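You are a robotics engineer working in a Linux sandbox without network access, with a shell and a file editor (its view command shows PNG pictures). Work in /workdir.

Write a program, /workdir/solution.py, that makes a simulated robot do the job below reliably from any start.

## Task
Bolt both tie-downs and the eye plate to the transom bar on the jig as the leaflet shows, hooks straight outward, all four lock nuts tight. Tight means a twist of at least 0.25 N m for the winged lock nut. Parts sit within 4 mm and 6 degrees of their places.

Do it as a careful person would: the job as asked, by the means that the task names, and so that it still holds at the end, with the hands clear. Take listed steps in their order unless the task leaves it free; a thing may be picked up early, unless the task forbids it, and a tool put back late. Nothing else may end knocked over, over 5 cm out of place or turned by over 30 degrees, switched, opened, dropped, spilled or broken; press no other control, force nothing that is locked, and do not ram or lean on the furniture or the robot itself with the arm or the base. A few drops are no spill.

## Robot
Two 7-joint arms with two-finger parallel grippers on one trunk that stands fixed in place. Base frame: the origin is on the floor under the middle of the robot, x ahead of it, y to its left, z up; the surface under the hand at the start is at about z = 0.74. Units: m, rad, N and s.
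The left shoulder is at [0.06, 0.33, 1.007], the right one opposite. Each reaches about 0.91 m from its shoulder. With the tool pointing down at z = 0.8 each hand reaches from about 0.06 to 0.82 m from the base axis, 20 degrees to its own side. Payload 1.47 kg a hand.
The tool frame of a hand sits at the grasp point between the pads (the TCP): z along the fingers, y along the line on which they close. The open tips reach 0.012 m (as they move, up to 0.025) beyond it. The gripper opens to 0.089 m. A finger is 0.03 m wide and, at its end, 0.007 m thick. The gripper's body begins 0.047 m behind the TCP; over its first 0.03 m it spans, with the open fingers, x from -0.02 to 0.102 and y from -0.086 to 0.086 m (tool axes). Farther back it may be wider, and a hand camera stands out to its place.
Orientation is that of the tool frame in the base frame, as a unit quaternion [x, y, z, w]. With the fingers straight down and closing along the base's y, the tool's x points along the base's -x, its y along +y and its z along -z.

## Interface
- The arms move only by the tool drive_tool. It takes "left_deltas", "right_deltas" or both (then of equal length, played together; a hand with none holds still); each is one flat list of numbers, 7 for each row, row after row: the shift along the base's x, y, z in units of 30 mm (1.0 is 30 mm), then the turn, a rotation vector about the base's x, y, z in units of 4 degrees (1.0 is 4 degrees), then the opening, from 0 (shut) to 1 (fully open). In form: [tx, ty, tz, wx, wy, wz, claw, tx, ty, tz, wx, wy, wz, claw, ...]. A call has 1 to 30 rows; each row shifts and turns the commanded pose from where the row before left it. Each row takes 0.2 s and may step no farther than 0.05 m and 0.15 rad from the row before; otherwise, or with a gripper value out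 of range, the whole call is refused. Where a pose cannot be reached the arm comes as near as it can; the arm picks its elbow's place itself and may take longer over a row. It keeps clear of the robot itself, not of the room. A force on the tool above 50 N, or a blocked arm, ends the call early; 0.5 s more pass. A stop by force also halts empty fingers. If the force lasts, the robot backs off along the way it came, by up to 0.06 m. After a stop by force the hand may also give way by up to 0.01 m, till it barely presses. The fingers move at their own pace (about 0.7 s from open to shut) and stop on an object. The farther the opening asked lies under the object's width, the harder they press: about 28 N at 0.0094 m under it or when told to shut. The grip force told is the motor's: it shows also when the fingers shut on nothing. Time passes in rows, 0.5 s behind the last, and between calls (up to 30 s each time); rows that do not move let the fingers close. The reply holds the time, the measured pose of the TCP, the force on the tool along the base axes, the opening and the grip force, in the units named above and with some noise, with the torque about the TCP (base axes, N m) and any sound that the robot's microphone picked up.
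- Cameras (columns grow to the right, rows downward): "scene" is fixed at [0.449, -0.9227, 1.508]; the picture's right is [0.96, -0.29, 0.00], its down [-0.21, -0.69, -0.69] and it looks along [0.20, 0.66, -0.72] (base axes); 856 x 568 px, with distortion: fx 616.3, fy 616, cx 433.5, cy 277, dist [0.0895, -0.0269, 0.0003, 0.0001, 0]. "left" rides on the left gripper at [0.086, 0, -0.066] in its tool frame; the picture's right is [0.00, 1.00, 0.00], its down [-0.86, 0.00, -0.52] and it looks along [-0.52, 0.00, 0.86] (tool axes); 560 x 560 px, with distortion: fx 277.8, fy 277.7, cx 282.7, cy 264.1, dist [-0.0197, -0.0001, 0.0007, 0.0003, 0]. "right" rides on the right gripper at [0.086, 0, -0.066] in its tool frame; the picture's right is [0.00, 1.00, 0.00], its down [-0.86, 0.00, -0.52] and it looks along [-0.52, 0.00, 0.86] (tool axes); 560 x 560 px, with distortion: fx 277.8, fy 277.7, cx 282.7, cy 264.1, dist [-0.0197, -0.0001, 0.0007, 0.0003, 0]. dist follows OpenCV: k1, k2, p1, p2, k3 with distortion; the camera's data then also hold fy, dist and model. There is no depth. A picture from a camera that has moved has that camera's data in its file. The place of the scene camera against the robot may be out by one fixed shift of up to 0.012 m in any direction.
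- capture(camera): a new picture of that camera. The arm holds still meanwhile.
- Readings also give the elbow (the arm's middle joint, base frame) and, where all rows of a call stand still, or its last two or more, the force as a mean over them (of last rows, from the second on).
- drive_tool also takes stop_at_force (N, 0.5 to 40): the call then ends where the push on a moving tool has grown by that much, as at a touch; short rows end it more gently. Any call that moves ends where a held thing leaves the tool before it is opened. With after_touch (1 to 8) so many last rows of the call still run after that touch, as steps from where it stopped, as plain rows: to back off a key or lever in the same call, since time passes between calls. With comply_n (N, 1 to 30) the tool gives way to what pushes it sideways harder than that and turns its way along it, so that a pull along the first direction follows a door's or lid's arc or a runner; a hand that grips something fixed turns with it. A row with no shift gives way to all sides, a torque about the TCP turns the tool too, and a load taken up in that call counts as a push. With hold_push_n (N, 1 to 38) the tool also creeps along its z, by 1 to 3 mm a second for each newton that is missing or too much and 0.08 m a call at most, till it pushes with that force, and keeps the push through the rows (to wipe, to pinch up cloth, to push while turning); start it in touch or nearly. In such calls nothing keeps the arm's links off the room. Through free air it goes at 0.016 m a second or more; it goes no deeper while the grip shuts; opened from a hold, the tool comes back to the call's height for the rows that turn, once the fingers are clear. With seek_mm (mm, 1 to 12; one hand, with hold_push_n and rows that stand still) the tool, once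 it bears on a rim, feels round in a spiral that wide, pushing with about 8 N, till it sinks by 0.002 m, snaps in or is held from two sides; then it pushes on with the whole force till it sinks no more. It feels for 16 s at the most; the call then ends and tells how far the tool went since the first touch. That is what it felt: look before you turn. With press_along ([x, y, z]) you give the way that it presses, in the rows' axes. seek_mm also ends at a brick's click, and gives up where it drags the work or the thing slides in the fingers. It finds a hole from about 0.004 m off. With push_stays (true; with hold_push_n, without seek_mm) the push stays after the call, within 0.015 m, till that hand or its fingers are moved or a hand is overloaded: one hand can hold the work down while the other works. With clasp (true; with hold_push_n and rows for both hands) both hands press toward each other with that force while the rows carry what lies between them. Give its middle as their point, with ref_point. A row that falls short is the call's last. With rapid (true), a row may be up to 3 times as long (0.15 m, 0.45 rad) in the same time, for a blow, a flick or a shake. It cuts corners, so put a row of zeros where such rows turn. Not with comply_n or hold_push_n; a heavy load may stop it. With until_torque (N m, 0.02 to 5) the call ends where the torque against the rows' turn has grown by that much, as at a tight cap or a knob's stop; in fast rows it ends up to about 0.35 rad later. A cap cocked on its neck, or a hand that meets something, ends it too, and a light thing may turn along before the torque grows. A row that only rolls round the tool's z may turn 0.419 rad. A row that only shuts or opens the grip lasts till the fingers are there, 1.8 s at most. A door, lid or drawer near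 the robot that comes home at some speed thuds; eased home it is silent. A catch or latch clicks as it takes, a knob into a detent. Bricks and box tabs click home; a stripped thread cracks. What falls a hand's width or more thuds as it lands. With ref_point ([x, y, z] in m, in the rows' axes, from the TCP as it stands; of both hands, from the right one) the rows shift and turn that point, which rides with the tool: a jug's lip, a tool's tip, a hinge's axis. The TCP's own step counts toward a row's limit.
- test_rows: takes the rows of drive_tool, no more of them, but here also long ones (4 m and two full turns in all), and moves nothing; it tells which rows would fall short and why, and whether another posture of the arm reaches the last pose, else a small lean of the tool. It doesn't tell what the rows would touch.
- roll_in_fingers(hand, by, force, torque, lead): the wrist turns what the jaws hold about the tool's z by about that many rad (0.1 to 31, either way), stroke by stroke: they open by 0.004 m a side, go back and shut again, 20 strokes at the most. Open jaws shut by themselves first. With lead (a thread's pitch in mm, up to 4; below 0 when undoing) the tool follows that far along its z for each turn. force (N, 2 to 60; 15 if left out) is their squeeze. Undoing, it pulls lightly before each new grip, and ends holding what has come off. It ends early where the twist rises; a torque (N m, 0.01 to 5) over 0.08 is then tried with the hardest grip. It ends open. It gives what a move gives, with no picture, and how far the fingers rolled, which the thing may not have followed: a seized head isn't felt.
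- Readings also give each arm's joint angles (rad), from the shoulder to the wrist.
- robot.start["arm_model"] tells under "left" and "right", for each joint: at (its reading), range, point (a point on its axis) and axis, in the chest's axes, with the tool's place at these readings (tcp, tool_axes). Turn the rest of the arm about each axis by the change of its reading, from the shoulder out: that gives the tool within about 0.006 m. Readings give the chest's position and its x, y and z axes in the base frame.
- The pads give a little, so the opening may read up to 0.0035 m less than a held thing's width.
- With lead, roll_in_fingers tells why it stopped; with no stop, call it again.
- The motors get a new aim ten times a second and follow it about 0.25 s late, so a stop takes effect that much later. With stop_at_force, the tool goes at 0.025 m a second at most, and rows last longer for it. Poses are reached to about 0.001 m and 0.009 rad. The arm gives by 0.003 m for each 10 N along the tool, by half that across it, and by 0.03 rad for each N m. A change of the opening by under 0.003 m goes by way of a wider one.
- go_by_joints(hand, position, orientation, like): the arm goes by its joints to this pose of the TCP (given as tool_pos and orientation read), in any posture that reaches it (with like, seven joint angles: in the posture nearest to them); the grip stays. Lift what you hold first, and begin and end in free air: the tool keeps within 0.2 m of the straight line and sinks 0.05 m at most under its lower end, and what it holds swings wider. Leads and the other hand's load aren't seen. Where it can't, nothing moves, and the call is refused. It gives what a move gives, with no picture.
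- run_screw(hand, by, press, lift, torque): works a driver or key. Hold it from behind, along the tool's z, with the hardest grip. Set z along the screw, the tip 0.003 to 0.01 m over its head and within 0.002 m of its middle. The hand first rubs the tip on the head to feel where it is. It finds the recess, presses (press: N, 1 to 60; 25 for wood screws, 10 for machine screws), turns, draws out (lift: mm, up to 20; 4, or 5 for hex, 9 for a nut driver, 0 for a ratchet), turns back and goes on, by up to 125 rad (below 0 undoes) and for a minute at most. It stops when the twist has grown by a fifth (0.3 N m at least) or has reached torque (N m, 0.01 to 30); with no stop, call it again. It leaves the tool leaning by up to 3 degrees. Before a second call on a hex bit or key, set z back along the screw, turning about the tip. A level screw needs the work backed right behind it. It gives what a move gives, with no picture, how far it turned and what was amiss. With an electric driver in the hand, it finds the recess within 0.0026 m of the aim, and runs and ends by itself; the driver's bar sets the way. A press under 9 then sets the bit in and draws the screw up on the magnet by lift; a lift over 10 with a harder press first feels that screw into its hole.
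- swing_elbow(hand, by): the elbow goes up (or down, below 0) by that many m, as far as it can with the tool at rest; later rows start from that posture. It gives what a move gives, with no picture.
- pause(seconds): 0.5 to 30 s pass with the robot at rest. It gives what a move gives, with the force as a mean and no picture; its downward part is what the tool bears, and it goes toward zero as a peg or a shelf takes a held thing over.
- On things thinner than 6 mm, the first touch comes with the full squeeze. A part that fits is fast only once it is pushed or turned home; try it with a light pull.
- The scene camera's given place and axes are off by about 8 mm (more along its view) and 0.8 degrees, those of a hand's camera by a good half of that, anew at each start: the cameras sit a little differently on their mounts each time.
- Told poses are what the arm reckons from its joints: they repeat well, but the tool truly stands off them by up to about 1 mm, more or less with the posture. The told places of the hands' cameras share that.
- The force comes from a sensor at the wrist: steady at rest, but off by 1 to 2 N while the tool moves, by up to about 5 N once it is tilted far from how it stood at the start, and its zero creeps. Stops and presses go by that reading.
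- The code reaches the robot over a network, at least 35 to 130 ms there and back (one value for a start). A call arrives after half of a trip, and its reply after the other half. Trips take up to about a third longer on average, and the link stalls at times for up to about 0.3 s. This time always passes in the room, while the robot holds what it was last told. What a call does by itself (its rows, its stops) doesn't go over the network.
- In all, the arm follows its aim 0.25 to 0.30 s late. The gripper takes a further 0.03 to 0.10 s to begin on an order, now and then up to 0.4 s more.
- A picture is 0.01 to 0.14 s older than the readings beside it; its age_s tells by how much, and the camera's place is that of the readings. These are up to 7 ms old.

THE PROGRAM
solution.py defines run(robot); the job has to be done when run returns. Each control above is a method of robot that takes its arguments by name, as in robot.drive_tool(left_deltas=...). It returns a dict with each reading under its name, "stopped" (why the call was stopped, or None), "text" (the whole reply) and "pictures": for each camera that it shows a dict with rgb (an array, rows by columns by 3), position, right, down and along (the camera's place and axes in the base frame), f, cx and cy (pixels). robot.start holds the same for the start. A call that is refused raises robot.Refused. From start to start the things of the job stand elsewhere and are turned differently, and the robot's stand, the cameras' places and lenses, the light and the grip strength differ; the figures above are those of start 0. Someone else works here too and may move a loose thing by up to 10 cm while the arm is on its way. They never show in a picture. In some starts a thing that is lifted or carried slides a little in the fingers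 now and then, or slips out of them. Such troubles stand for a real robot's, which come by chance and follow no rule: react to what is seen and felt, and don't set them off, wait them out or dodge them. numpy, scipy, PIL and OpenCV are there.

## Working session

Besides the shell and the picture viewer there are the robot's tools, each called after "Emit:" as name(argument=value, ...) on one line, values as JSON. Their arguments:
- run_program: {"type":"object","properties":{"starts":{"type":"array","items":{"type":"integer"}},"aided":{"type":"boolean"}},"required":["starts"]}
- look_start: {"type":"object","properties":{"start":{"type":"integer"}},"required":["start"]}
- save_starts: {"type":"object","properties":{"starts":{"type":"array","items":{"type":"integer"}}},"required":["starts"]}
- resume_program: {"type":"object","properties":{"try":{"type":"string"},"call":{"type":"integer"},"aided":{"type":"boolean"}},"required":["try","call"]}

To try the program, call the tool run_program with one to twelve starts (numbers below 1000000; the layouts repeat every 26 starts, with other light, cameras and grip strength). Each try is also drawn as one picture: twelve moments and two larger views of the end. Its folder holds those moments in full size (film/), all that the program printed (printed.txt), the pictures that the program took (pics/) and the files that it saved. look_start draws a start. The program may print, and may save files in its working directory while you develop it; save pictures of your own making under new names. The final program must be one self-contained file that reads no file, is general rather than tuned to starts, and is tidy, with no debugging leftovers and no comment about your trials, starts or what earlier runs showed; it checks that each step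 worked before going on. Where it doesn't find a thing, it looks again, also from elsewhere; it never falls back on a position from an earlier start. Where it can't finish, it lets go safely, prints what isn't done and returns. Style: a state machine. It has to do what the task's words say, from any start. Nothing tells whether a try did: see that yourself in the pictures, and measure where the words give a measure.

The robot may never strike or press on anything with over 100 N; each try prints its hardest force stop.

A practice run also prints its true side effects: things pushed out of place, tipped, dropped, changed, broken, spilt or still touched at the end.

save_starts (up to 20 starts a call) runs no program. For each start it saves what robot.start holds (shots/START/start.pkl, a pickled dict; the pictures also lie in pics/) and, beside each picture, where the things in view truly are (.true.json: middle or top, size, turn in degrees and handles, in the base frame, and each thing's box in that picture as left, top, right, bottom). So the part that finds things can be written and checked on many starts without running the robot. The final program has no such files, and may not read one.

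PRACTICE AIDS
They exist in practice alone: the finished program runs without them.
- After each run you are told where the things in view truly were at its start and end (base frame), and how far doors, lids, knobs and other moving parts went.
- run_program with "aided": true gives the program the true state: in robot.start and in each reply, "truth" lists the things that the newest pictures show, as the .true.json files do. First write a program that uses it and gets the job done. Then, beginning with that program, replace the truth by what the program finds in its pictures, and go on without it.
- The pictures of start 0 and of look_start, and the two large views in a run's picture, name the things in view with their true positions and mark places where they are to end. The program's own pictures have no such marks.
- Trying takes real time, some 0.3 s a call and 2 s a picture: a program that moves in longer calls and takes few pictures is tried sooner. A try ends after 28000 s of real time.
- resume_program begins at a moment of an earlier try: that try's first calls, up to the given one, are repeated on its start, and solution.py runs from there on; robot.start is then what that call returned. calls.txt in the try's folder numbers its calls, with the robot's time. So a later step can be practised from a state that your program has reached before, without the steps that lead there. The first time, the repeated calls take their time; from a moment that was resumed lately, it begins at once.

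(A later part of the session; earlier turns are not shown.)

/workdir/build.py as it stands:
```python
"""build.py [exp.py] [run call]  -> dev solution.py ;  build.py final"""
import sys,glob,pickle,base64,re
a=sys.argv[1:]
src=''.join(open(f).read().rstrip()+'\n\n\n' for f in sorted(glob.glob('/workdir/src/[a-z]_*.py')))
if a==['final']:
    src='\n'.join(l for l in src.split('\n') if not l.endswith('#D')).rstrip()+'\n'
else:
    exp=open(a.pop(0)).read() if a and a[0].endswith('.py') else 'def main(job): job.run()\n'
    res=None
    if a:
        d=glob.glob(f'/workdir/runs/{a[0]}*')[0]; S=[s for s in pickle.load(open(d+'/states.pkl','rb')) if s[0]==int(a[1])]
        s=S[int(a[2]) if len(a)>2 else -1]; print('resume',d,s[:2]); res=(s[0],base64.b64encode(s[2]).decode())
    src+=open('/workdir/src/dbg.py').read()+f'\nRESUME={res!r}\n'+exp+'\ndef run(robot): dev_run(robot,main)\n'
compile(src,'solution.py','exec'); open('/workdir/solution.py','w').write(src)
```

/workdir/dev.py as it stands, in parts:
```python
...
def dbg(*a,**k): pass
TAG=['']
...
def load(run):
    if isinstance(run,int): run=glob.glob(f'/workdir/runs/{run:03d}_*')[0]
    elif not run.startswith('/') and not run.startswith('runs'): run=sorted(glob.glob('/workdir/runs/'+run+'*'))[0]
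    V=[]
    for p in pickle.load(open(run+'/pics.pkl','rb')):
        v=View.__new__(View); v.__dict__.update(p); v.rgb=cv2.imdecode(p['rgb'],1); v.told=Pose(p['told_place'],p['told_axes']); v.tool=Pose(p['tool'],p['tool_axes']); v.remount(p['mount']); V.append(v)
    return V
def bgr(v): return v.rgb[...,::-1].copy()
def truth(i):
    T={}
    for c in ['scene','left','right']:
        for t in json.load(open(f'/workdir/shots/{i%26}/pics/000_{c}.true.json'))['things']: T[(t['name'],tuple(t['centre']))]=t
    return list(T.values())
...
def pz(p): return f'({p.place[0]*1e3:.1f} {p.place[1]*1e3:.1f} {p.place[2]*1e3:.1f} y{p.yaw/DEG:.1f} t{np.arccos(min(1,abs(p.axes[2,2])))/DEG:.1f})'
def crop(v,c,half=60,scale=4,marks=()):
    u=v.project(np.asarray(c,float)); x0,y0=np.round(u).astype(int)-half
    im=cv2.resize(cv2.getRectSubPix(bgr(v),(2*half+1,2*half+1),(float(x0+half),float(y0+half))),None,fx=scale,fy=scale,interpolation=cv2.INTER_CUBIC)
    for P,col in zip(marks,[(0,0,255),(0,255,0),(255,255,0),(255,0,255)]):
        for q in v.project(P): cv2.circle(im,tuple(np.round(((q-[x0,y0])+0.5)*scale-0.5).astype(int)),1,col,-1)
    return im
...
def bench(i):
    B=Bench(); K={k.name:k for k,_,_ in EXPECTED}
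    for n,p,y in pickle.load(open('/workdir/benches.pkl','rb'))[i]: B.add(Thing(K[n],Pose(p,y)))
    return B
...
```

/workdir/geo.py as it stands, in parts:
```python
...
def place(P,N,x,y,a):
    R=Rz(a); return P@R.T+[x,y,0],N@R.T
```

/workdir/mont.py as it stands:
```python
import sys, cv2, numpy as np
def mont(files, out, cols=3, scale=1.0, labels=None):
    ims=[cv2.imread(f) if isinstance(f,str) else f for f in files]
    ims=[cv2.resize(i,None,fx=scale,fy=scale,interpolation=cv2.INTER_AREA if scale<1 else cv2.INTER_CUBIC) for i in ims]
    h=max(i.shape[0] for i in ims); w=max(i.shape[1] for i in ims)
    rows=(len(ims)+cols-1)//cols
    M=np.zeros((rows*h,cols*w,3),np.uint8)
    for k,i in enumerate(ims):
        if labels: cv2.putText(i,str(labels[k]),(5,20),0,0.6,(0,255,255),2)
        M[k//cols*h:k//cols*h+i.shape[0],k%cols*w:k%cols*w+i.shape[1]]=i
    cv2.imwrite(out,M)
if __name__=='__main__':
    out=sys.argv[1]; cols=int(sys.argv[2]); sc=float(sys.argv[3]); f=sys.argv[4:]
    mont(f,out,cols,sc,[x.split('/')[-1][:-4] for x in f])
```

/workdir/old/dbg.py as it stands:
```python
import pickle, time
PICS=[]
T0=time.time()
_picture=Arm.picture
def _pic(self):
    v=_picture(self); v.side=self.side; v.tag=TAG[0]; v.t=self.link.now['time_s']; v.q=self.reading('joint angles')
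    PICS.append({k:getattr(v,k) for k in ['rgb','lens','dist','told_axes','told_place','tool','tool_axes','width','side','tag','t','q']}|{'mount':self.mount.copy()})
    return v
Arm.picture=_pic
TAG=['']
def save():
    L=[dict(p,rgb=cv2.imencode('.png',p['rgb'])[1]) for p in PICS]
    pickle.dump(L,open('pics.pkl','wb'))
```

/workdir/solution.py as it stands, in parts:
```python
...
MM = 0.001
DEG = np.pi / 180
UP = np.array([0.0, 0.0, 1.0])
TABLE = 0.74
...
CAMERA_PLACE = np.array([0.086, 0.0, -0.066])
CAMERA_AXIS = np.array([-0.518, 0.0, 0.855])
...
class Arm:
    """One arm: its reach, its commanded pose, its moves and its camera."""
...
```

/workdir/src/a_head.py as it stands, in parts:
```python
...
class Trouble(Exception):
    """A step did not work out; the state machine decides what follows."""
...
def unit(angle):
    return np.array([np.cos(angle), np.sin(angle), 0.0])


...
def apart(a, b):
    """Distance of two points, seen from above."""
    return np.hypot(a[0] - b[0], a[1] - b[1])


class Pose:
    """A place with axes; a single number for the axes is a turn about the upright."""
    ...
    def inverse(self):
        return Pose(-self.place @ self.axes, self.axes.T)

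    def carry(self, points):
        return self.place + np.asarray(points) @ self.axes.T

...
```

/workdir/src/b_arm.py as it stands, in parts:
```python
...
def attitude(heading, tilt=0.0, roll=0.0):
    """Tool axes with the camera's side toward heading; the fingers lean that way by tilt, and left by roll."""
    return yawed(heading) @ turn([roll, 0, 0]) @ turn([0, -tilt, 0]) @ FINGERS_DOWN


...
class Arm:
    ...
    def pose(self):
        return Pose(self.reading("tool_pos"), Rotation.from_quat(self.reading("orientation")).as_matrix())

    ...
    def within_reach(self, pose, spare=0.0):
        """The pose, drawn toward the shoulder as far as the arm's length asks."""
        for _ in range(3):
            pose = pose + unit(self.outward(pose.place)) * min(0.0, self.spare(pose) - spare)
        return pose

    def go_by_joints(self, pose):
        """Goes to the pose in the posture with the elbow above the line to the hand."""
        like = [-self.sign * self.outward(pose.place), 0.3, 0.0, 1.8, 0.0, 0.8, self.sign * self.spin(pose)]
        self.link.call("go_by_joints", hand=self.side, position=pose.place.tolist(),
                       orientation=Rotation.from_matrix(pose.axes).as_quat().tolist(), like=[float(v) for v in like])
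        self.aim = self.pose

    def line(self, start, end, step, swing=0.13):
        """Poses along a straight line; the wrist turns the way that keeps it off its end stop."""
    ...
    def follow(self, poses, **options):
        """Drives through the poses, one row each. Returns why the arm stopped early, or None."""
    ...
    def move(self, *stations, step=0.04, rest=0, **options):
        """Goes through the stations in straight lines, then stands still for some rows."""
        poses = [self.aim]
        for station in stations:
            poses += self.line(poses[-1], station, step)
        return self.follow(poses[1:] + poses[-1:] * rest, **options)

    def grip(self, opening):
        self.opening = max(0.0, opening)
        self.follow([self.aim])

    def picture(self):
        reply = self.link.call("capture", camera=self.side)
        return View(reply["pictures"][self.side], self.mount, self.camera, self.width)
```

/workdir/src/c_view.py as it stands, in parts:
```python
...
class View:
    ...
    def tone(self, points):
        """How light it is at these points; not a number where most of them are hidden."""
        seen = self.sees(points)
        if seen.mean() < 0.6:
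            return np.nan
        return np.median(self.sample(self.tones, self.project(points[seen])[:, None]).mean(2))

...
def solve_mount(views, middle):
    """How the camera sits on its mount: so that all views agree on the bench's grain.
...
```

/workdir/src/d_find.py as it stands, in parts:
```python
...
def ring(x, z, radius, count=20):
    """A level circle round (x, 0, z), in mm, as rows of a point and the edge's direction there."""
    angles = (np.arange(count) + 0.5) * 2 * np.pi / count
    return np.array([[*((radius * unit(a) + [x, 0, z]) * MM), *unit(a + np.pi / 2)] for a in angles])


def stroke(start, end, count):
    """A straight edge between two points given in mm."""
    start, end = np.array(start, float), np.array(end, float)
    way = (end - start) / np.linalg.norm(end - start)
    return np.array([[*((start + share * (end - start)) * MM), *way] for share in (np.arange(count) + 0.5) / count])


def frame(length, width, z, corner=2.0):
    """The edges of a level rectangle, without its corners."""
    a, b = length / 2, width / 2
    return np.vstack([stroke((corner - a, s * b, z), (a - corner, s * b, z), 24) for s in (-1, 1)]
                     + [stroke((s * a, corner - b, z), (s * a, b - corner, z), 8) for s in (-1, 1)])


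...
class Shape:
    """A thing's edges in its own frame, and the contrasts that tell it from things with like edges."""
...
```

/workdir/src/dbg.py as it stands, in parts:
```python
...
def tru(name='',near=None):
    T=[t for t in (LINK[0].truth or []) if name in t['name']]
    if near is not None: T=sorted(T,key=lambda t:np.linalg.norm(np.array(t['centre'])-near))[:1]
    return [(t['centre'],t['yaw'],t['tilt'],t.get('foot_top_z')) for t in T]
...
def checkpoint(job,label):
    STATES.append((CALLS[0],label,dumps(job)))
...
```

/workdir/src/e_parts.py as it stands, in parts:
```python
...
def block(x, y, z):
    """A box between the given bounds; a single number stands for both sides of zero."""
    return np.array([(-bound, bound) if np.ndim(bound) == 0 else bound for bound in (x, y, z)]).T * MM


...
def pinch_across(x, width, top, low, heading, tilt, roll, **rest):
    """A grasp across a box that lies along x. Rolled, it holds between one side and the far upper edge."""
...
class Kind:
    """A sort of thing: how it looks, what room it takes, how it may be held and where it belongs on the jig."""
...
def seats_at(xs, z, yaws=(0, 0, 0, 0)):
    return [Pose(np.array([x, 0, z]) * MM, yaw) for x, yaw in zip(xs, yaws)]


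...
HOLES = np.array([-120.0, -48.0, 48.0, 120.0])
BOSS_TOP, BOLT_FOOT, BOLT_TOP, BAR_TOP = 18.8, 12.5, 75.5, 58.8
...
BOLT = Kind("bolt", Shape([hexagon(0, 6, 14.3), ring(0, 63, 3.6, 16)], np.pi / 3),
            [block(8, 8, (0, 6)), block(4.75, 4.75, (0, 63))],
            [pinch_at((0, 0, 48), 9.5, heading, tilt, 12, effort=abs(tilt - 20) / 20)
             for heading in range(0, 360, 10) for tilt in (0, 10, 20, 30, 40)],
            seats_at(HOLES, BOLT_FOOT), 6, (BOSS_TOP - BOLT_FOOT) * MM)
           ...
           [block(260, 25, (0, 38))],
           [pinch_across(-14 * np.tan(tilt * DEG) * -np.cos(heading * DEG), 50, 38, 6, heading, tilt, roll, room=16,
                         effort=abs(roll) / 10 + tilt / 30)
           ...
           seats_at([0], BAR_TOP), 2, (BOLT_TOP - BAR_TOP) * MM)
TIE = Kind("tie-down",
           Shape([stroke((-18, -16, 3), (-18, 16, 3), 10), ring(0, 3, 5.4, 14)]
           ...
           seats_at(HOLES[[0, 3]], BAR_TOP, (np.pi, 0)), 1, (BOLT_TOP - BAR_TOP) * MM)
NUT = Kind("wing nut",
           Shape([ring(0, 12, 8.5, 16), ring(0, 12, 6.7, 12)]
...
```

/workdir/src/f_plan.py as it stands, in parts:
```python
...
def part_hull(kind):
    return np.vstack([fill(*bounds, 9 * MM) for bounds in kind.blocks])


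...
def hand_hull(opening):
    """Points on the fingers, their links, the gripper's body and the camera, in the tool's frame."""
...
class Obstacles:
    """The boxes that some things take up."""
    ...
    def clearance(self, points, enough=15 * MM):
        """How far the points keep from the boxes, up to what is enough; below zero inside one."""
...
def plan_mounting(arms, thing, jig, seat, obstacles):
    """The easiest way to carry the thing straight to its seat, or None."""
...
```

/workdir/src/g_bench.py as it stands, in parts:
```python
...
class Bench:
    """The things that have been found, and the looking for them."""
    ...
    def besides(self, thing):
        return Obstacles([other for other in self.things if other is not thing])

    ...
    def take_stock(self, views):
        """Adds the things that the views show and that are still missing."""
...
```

View /workdir/view/a.png

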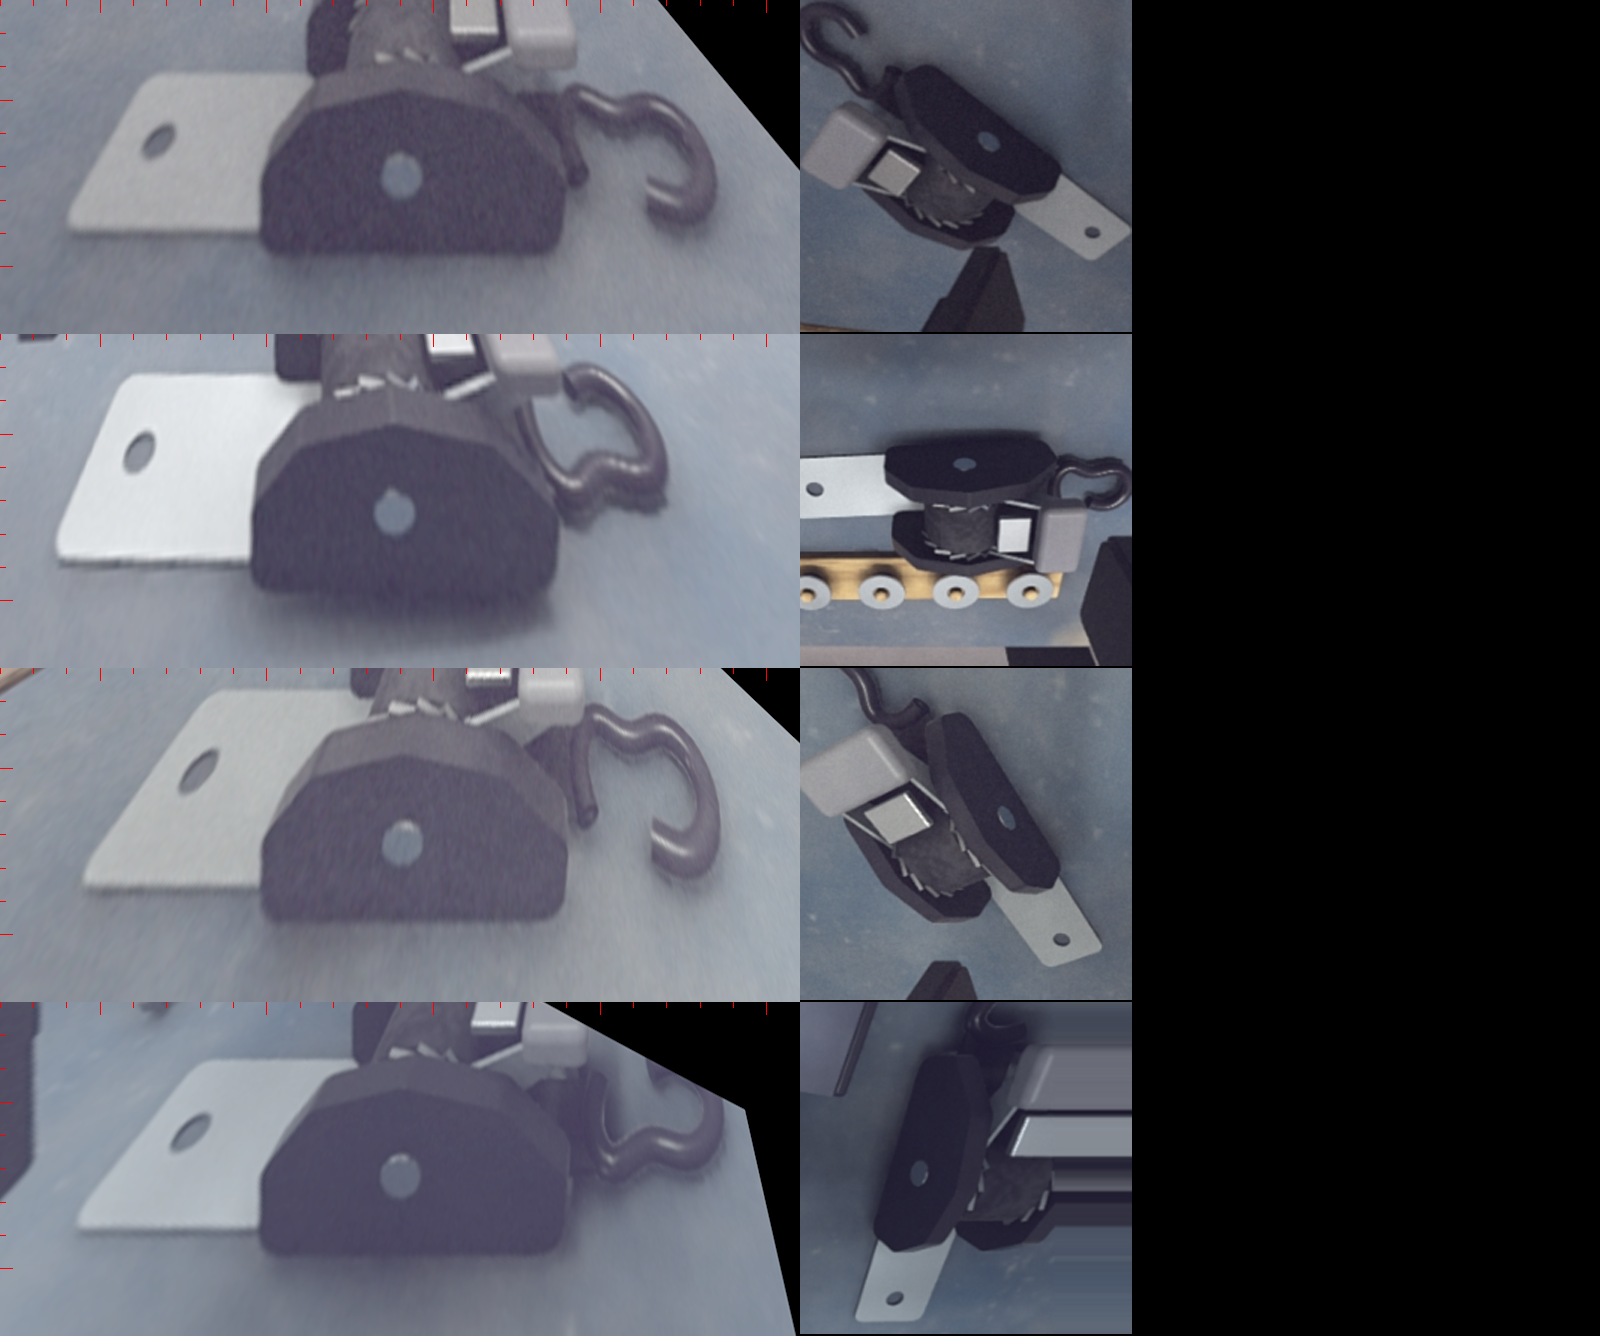

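```bash
cd /workdir; python3 - <<'E'
s=open('/workdir/src/e_parts.py').read()
a=s.index('TIE = Kind'); b=s.index('NUT = Kind')
s=s[:a]+'''TIE_CHEEKS = np.vstack([stroke((65, y, 35), (120, y, 35), 8) for y in (-24, 24)])
TIE = Kind("tie-down",
           Shape([stroke((-18, -16, 3), (-18, 16, 3), 10), ring(0, 3, 5.4, 14)]
                 + [stroke((-12, y, 3), (36, y, 3), 14) for y in (-22, 22)], 2 * np.pi,
                 [(ring(8, 3, 16), TIE_CHEEKS, 0.35), (ring(30, 0, 60), TIE_CHEEKS, 0.17)]),
           [block((-18, 48), 22, (0, 3)), block((48, 139), 28, (0, 30)), block((57, 130), 28, (0, 41)),
            block((66, 117), 28, (0, 53)), block((110, 146), 22, (30, 62)), block((139, 198), 20, (0, 20))],
           [pinch_across(93 + 10 * np.tan(tilt * DEG) * np.cos(heading * DEG), 56, 50, 10, heading, tilt, roll,
                         room=14, effort=abs(roll) / 10 + tilt / 30, mounts=heading == 180 and roll == 0)
            for heading in (0, 180) for tilt in (0, 10, 20, 30, 40) for roll in (0, -12, 12, -20, 20, -27, 27)],
           seats_at(HOLES[[0, 3]], BAR_TOP, (np.pi, 0)), 1, (BOLT_TOP - BAR_TOP) * MM)
'''+s[b:]
s=s.replace("-14 * np.tan(tilt * DEG) * -np.cos(heading * DEG)","14 * np.tan(tilt * DEG) * np.cos(heading * DEG)")
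open('/workdir/src/e_parts.py','w').write(s)
E
cat > t.py <<'E'
from dev import *
R=pickle.load(open('cands.pkl','rb')); good=[];bad=[]
for i,r in enumerate(R):
    T=[t for t in truth(i) if 'tie' in t['name']]; V=survey(i)
    for c in r['TIE']:
        ok=min(apart(np.array(c[:2])+0.089*unit(c[2])[:2],t['centre']) for t in T)<0.005; p=Pose((*c[:2],TABLE),c[2])
        (good if ok else bad).append([c[3]]+[np.nanmedian([v.tone(p.carry(a[:,:3]))-v.tone(p.carry(b[:,:3])) for v in V]) for a,b,_ in TIE.shape.contrasts])
print(np.sort(good,0)[:4]); bad=np.array(bad); print(bad[np.argsort(-bad[:,2])[:6]])
E
python3 t.py
cat > src/h_moves.py <<'E'
# ---------------------------------------------------------------- moves with an eye on the bench

CRUISE = TABLE + 0.08


def camera_over(point, heading, height, tilt=CAMERA_DOWN):
    """The tool's pose that aims the camera at the point from that far away."""
    axes = attitude(heading, tilt)
    return Pose(point - axes @ (CAMERA_AXIS * height + CAMERA_PLACE), axes)


def travel(arm, goal, obstacles, load=(), rest=3):
    """Goes to the goal over everything in between. load holds a carried thing's points in the tool's frame."""
    hull = np.vstack([hand_hull(round(max(arm.opening, arm.width), 3)), *load])
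    ends = [arm.aim, arm.within_reach(goal)]
    lows = [pose.carry(hull)[:, 2].min() for pose in ends]
    floor = CRUISE if apart(arm.aim.place, goal.place) > 0.06 else min(lows)
    for height in floor + np.arange(0, 0.16, 0.015):
        up, over = (arm.within_reach(pose + max(0.0, height - low) * UP, 2 * MM) for pose, low in zip(ends, lows))
        if all(obstacles.clearance(pose.carry(hull)) > 9 * MM for pose in arm.line(up, over, 0.015)):
            break
    poses = [arm.aim]
    for station in (up, over, ends[1]):
        if np.linalg.norm(station.place - poses[-1].place) > MM or station is over:
            poses += arm.line(poses[-1], station, 0.02 if station is not over else 0.04) + [station]
    if stopped := arm.follow(poses[1:] + [ends[1]] * (rest - 1)):
        raise Trouble(f"the {arm.side} arm was stopped on its way: {stopped}")


def settle(arm, goal, rounds=3):
    """Goes to a pose nearby, and makes up for what the joints' friction leaves over."""
    arm.move(goal, step=0.015, rest=2)
    for _ in range(rounds):
        miss = goal.place - arm.pose.place
        if np.linalg.norm(miss) < 0.25 * MM:
            break
        arm.move(Pose(arm.aim.place + np.clip(miss, -2 * MM, 2 * MM), arm.aim.axes), rest=2)
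E
cat > src/j_job.py <<'E'
class Job:
    def __init__(self, link):
        self.link = link
        self.arms = [Arm(link, "left"), Arm(link, "right")]
        self.bench = Bench()

    def survey(self):
        views = []
        for arm in self.arms:
            arm.go_by_joints(arm.home)
        for arm, stops in zip(self.arms, ((0.42, 0.17), (-0.55, -0.31, -0.07))):
            TAG[0] = "survey"  #D
            high = [self.look(arm, camera_over(np.array([0.61, y, TABLE]), 0.0, 0.41)) for y in stops]
            middle = np.array([0.66, 0.27 * arm.sign, TABLE])
            TAG[0] = "cal"  #D
            low = [self.look(arm, camera_over(middle, heading * DEG, 0.25, tilt * DEG))
                   for heading, tilt in ((0, 35), (80, 0), (0, 0), (-80, 0))]
            arm.mount, agreeing = solve_mount(high + low, middle)
            dbg("mount", arm.mount[:3] / MM, arm.mount[3:] / DEG, agreeing)  #D
            arm.move(arm.home)
            views += high
        self.bench.take_stock(views)

    def look(self, arm, pose):
        arm.move(pose, rest=3)
        return arm.picture()
E
cat > x1.py <<'E'
def main(job):
    job.survey(); checkpoint(job,'surveyed'); B=job.bench
    for k,t in enumerate(sorted(B.of(BOLT),key=lambda t:t.pose.place[1])[:2]):
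        O=B.besides(t); p=plan_mounting(job.arms,t,B.jig,k,O); arm=p.arm; g=p.grasp
        arm.opening=g.width+g.room
        TAG[0]='hover'; travel(arm,t.pose@g.tool+0.045*UP,Obstacles(B.things)); v=arm.picture()
        q,sup=fit([v],BOLT.shape.edges,t.pose,(2*MM,2*MM,0,0,0,5*DEG)); dbg('bolt',pz(t.pose),pz(q),sup,tru('bolt',q.place),show=True)
        T=t.pose@g.tool
        arm.move(T,step=0.005,stop_at_force=5); dbg('down',(arm.pose.place-T.place)/MM); settle(arm,T); dbg('settled',(arm.pose.place-T.place)/MM,(arm.aim.place-T.place)/MM)
        TAG[0]='pre'; arm.picture(); arm.grip(0); dbg('grip',arm.width/MM,arm.force); TAG[0]='grip'; arm.picture()
        arm.move(arm.aim+0.015*UP,step=0.005); 
        G=p.goal@g.tool; load=[g.tool.inverse.carry(part_hull(BOLT))]
        travel(arm,G+0.018*UP-0.03*unit(G.yaw),O,load); TAG[0]='look'; arm.picture(); dbg('look',pz(arm.pose@g.tool.inverse),tru('bolt',p.goal.place),arm.force)
        settle(arm,G+0.011*UP); TAG[0]='above'; arm.picture(); dbg('above',pz(arm.pose@g.tool.inverse),pz(p.goal),tru('bolt',p.goal.place))
        checkpoint(job,'above')
        r=arm.move(arm.aim-0.014*UP,step=0.001,stop_at_force=3); dbg('touch',r,pz(arm.pose@g.tool.inverse),arm.force,show=True)
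        TAG[0]='touch'; arm.picture()
        r=arm.follow([arm.aim]*3,hold_push_n=8,seek_mm=3,press_along=[0,0,-1]); dbg('seek',pz(arm.pose@g.tool.inverse),arm.force,job.link.now['text'][:400],show=True)
        arm.aim=arm.pose; TAG[0]='seek'; arm.picture()
        arm.grip(g.width+g.room); arm.move(arm.aim+0.05*UP,step=0.01,rest=2); TAG[0]='after'; arm.picture(); dbg('after',tru('bolt',p.goal.place),show=True)
        t.pose=p.goal
E
python3 build.py x1.py
```

```text
[[0.8582 0.4676 0.1711]
 [0.889  0.5421 0.1898]
 [0.8994 0.6045 0.2225]
 [0.904  0.6552 0.2377]]
[[0.9158 0.2385 0.1311]
 [0.7872 0.4109 0.1172]
 [0.8125 0.4013 0.088 ]
 [0.7194 0.357  0.0844]
 [0.927  0.4891 0.0805]
 [0.9516 0.4408 0.08  ]]/workdir/t.py:7: RuntimeWarning: All-NaN slice encountered
  (good if ok else bad).append([c[3]]+[np.nanmedian([v.tone(p.carry(a[:,:3]))-v.tone(p.carry(b[:,:3])) for v in V]) for a,b,_ in TIE.shape.contrasts])
```

Emit:
run_program(starts=[0], aided=true)

```text
start 0: the program ran to its end; ended at 82 s after 41 calls; force stops 0; side effects: tie bolt3 is still touched; picture: runs/010_start0/film.png
truly, at the start (base frame, m): short hex bolt middle [0.574, 0.068, 0.777], turned -88.0 degrees; wide backing washer middle [0.567, 0.323, 0.76], turned -96.0 degrees; small gold washer middle [0.56, -0.134, 0.76], turned -86.0 degrees; short hex bolt middle [0.575, 0.026, 0.777], turned -88.0 degrees; wide backing washer middle [0.562, 0.273, 0.76], turned -96.0 degrees; small gold washer middle [0.563, -0.177, 0.76], turned -86.0 degrees; short hex bolt middle [0.576, -0.016, 0.777], turned -88.0 degrees; wide backing washer middle [0.557, 0.224, 0.76], turned -96.0 degrees; small gold washer middle [0.567, -0.22, 0.76], turned -86.0 degrees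; short hex bolt middle [0.577, -0.058, 0.777], turned -88.0 degrees; wide backing washer middle [0.552, 0.174, 0.76], turned -96.0 degrees; small gold washer middle [0.57, -0.263, 0.76], turned -86.0 degrees; transom bar middle [0.806, -0.095, 0.759], turned -90.0 degrees; gold eye plate middle [0.831, -0.463, 0.761], turned 62.0 degrees; retractable tie-down middle [0.701, 0.31, 0.771], turned 71.0 degrees; retractable tie-down middle [0.81, -0.614, 0.771], turned -18.0 degrees
truly, at the end (base frame, m): short hex bolt middle [0.574, 0.068, 0.777], turned -88.0 degrees; wide backing washer middle [0.567, 0.323, 0.76], turned -96.0 degrees; small gold washer middle [0.56, -0.134, 0.76], turned -86.0 degrees; short hex bolt middle [0.575, 0.026, 0.777], turned -88.0 degrees; wide backing washer middle [0.562, 0.273, 0.76], turned -96.0 degrees; small gold washer middle [0.563, -0.177, 0.76], turned -86.0 degrees; short hex bolt middle [0.576, -0.016, 0.777], turned -88.0 degrees; wide backing washer middle [0.557, 0.224, 0.76], turned -96.0 degrees; small gold washer middle [0.567, -0.22, 0.76], turned -86.0 degrees; short hex bolt middle [0.577, -0.057, 0.793], turned -88.0 degrees; wide backing washer middle [0.552, 0.174, 0.76], turned -96.0 degrees; small gold washer middle [0.57, -0.263, 0.76], turned -86.0 degrees; transom bar middle [0.806, -0.095, 0.759], turned -90.0 degrees; gold eye plate middle [0.831, -0.463, 0.761], turned 62.0 degrees; retractable tie-down middle [0.701, 0.31, 0.771], turned 71.0 degrees; retractable tie-down middle [0.81, -0.614, 0.771], turned -18.0 degrees
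[32 71s] bolt (577.0 -56.5 746.0 y91.7 t0.0) (577.6 -58.3 746.0 y91.2 t0.0) 0.75 [([0.577, -0.058, 0.777], -88.0, 0, [0.746, 0.809])]
Traceback (most recent call last):
  File "solution.py", line 932, in dev_run
    try: main(job)
         ~~~~^^^^^
  File "solution.py", line 951, in main
    travel(arm,G+0.018*UP-0.03*unit(G.yaw),O,load); TAG[0]='look'; arm.picture(); dbg('look',pz(arm.pose@g.tool.inverse),tru('bolt',p.goal.place),arm.force)
               ~~~~~~~~~~^~~~~~~~~~~~~~~~~
TypeError: unsupported operand type(s) for -: 'Pose' and 'float'

real 106 sim 81.5 calls 41 pics 16
```

```bash
cd /workdir; sed -i "s/G+0.018\*UP-0.03\*unit(G.yaw)/G+(0.018*UP-0.03*unit(G.yaw))/; s/arm.aim-0.014\*UP/arm.aim+-0.014*UP/; s/job.survey(); checkpoint(job,'surveyed'); B/B/" x1.py; cat runs/010_start0/log.txt; python3 -c "
import pickle; print([s[:2] for s in pickle.load(open('runs/010_start0/states.pkl','rb'))])"; python3 build.py x1.py 010 30
```

```text
[14 26s] mount [ 0.67 -2.84  6.87] [-0.14 -0.26 -0.58] 884
[29 53s] mount [-0.5   2.52 -7.54] [ 0.32 -0.16 -0.38] 1791
[32 71s] bolt (577.0 -56.5 746.0 y91.7 t0.0) (577.6 -58.3 746.0 y91.2 t0.0) 0.75 [([0.577, -0.058, 0.777], -88.0, 0, [0.746, 0.809])]
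[33 74s] down [-1.41  0.26 -0.16]
[37 79s] settled [ 0.39 -0.44 -0.16] [ 1.73 -0.39  0.28]
[39 80s] grip 9.20 [-0.1  0.   0. ]
[(30, 'surveyed')]
resume /workdir/runs/010_start0 (30, 'surveyed')
```

Emit:
resume_program(try="010_start0", call=30, aided=true)

```text
start 0: the program ran to its end; ended at 153 s after 50 calls; force stops 0; side effects: none; picture: runs/011_start0/film.png
truly, at the start (base frame, m): short hex bolt middle [0.574, 0.068, 0.777], turned -88.0 degrees; wide backing washer middle [0.567, 0.323, 0.76], turned -96.0 degrees; small gold washer middle [0.56, -0.134, 0.76], turned -86.0 degrees; short hex bolt middle [0.575, 0.026, 0.777], turned -88.0 degrees; wide backing washer middle [0.562, 0.273, 0.76], turned -96.0 degrees; small gold washer middle [0.563, -0.177, 0.76], turned -86.0 degrees; short hex bolt middle [0.576, -0.016, 0.777], turned -88.0 degrees; wide backing washer middle [0.557, 0.224, 0.76], turned -96.0 degrees; small gold washer middle [0.567, -0.22, 0.76], turned -86.0 degrees; short hex bolt middle [0.577, -0.058, 0.777], turned -88.0 degrees; wide backing washer middle [0.552, 0.174, 0.76], turned -96.0 degrees; small gold washer middle [0.57, -0.263, 0.76], turned -86.0 degrees; transom bar middle [0.806, -0.095, 0.759], turned -90.0 degrees; gold eye plate middle [0.831, -0.463, 0.761], turned 62.0 degrees; retractable tie-down middle [0.701, 0.31, 0.771], turned 71.0 degrees; retractable tie-down middle [0.81, -0.614, 0.771], turned -18.0 degrees
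truly, at the end (base frame, m): short hex bolt middle [0.573, 0.068, 0.777], turned -89.0 degrees; wide backing washer middle [0.567, 0.323, 0.76], turned -96.0 degrees; small gold washer middle [0.56, -0.134, 0.76], turned -86.0 degrees; short hex bolt middle [0.575, 0.026, 0.777], turned -89.0 degrees; wide backing washer middle [0.562, 0.273, 0.76], turned -96.0 degrees; small gold washer middle [0.563, -0.177, 0.76], turned -86.0 degrees; short hex bolt middle [0.685, -0.163, 0.785], turned -90.0 degrees; wide backing washer middle [0.557, 0.224, 0.76], turned -96.0 degrees; small gold washer middle [0.567, -0.22, 0.76], turned -86.0 degrees; short hex bolt middle [0.685, -0.235, 0.785], turned -91.0 degrees; wide backing washer middle [0.552, 0.174, 0.76], turned -96.0 degrees; small gold washer middle [0.57, -0.263, 0.76], turned -86.0 degrees; transom bar middle [0.806, -0.095, 0.759], turned -90.0 degrees; gold eye plate middle [0.831, -0.463, 0.761], turned 62.0 degrees; retractable tie-down middle [0.701, 0.31, 0.771], turned 71.0 degrees; retractable tie-down middle [0.81, -0.614, 0.771], turned -18.0 degrees
[32 61s] bolt (577.0 -56.5 746.0 y91.7 t0.0) (577.8 -58.6 746.0 y91.2 t0.0) 0.75 [([0.577, -0.058, 0.777], -88.0, 0, [0.746, 0.809])]
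[49 84s] touch stopped in row 14 (right hand): the force on the tool changed by as much as was asked; the commanded pose now lies on the row's line, as far along as the tool got (684.8 -235.4 753.2 y89.9 t0.3) [ 0.8 -0.4  0.8]
[51 102s] seek (685.8 -234.6 752.1 y88.7 t0.5) [-0.9 -4.7  9.7] time_s: 101.5
left_tool_pos: [0.4191, 0.4704, 1.0162]
left_orientation: [0.984, 0.149, 0.097, -0.015]
left_ft_force: [-0.4, 0.7, 0.3]
left_mean force: [-0.56, 0.5, 0.18]
left_wrist_torque: [-0.09, -0.06, -0.01]
left_grip_width: 0.0888
left_grip_force: 0.1
left_joint angles: [-0.984, -0.541, 0.51, 2.388, 0.339, 1.063, -0.354]
left_elbow: [0.0201, 0.223, 1.282]
right_tool_pos: [0.6813, -0.2355, 0.81
[55 106s] after [([0.685, -0.235, 0.785], -91.0, 0, [0.754, 0.817])]
[57 108s] bolt (575.7 -14.6 746.0 y91.7 t0.0) (576.3 -16.5 746.0 y88.2 t0.0) 0.76 [([0.576, -0.016, 0.777], -88.0, 0, [0.746, 0.809])]
[74 131s] touch stopped in row 14 (right hand): the force on the tool changed by as much as was asked; the commanded pose now lies on the row's line, as far along as the tool got (685.5 -162.5 752.0 y91.4 t0.6) [ 0.5 -0.8  0.9]
[76 149s] seek (686.3 -162.0 751.0 y90.0 t0.0) [-2.6 -5.1  9.9] time_s: 148.7
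left_tool_pos: [0.4191, 0.4703, 1.0162]
left_orientation: [0.984, 0.149, 0.097, -0.015]
left_ft_force: [-0.3, 0.6, 0.2]
left_mean force: [-0.46, 0.61, 0.08]
left_wrist_torque: [-0.08, -0.05, -0.02]
left_grip_width: 0.0888
left_grip_force: 0.0
left_joint angles: [-0.983, -0.541, 0.508, 2.388, 0.339, 1.061, -0.354]
left_elbow: [0.0201, 0.223, 1.282]
right_tool_pos: [0.6822, -0.1635, 0.
[80 153s] after [([0.685, -0.163, 0.785], -90.0, 0, [0.754, 0.817])]
real 193 sim 152.9 calls 80 pics 16
```

```bash
cd /workdir; grep -v "^left\|^right" runs/011_start0/log.txt | cut -c1-200; cat > t.py <<'E'
from dev import *
V=load('011'); ims=[]
for v in V[:8]:
    c=v.tool.carry([-0.012,0,0.04])
    ims.append(crop(v,c,75,2.8))
mont(ims+[bgr(V[0])[::4,::4].copy()][:0],'view/a.png',4,labels=[v.tag for v in V[:8]])
E
python3 t.py
```

```text
[32 61s] bolt (577.0 -56.5 746.0 y91.7 t0.0) (577.8 -58.6 746.0 y91.2 t0.0) 0.75 [([0.577, -0.058, 0.777], -88.0, 0, [0.746, 0.809])]
[33 64s] down [-1.51 -0.14 -0.76]
[37 69s] settled [ 0.19 -0.04 -0.36] [ 1.83 -0.09 -0.02]
[39 70s] grip 9.20 [-0.2  0.   0. ]
[43 75s] look (654.9 -245.5 770.5 y89.9 t0.2) [([0.655, -0.245, 0.803], -90.0, 0, [0.771, 0.835])] [-0.1  0.  -0.4]
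[48 81s] above (684.1 -235.1 763.5 y89.9 t0.2) (685.0 -234.9 752.5 y89.9 t0.0) [([0.684, -0.235, 0.796], -90.0, 0, [0.764, 0.827])]
[49 84s]   stopped: stopped in row 14 (right hand): the force on the tool changed by as much as was asked; the commanded pose now lies on the row's line, as far along as the tool got
[49 84s] touch stopped in row 14 (right hand): the force on the tool changed by as much as was asked; the commanded pose now lies on the row's line, as far along as the tool got (684.8 -235.4 753.2 y8
[51 102s] seek (685.8 -234.6 752.1 y88.7 t0.5) [-0.9 -4.7  9.7] time_s: 101.5
[55 106s] after [([0.685, -0.235, 0.785], -91.0, 0, [0.754, 0.817])]
[57 108s] bolt (575.7 -14.6 746.0 y91.7 t0.0) (576.3 -16.5 746.0 y88.2 t0.0) 0.76 [([0.576, -0.016, 0.777], -88.0, 0, [0.746, 0.809])]
[58 111s] down [-2.17  3.28 -7.06]
[62 116s] settled [ 0.63  0.58 -1.26] [ 2.43 -2.57  6.  ]
[64 117s] grip 9.20 [ 0.  -0.2  0.1]
[68 123s] look (653.1 -169.2 763.5 y91.4 t0.7) [([0.653, -0.17, 0.797], -90.0, 0, [0.765, 0.829])] [-0.1  0.  -0.5]
[73 128s] above (684.5 -162.1 762.1 y91.4 t0.7) (685.1 -162.9 752.5 y89.9 t0.0) [([0.684, -0.163, 0.796], -90.0, 1, [0.764, 0.827])]
[74 131s]   stopped: stopped in row 14 (right hand): the force on the tool changed by as much as was asked; the commanded pose now lies on the row's line, as far along as the tool got
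[74 131s] touch stopped in row 14 (right hand): the force on the tool changed by as much as was asked; the commanded pose now lies on the row's line, as far along as the tool got (685.5 -162.5 752.0 y
[76 149s] seek (686.3 -162.0 751.0 y90.0 t0.0) [-2.6 -5.1  9.9] time_s: 148.7
[80 153s] after [([0.685, -0.163, 0.785], -90.0, 0, [0.754, 0.817])]
```

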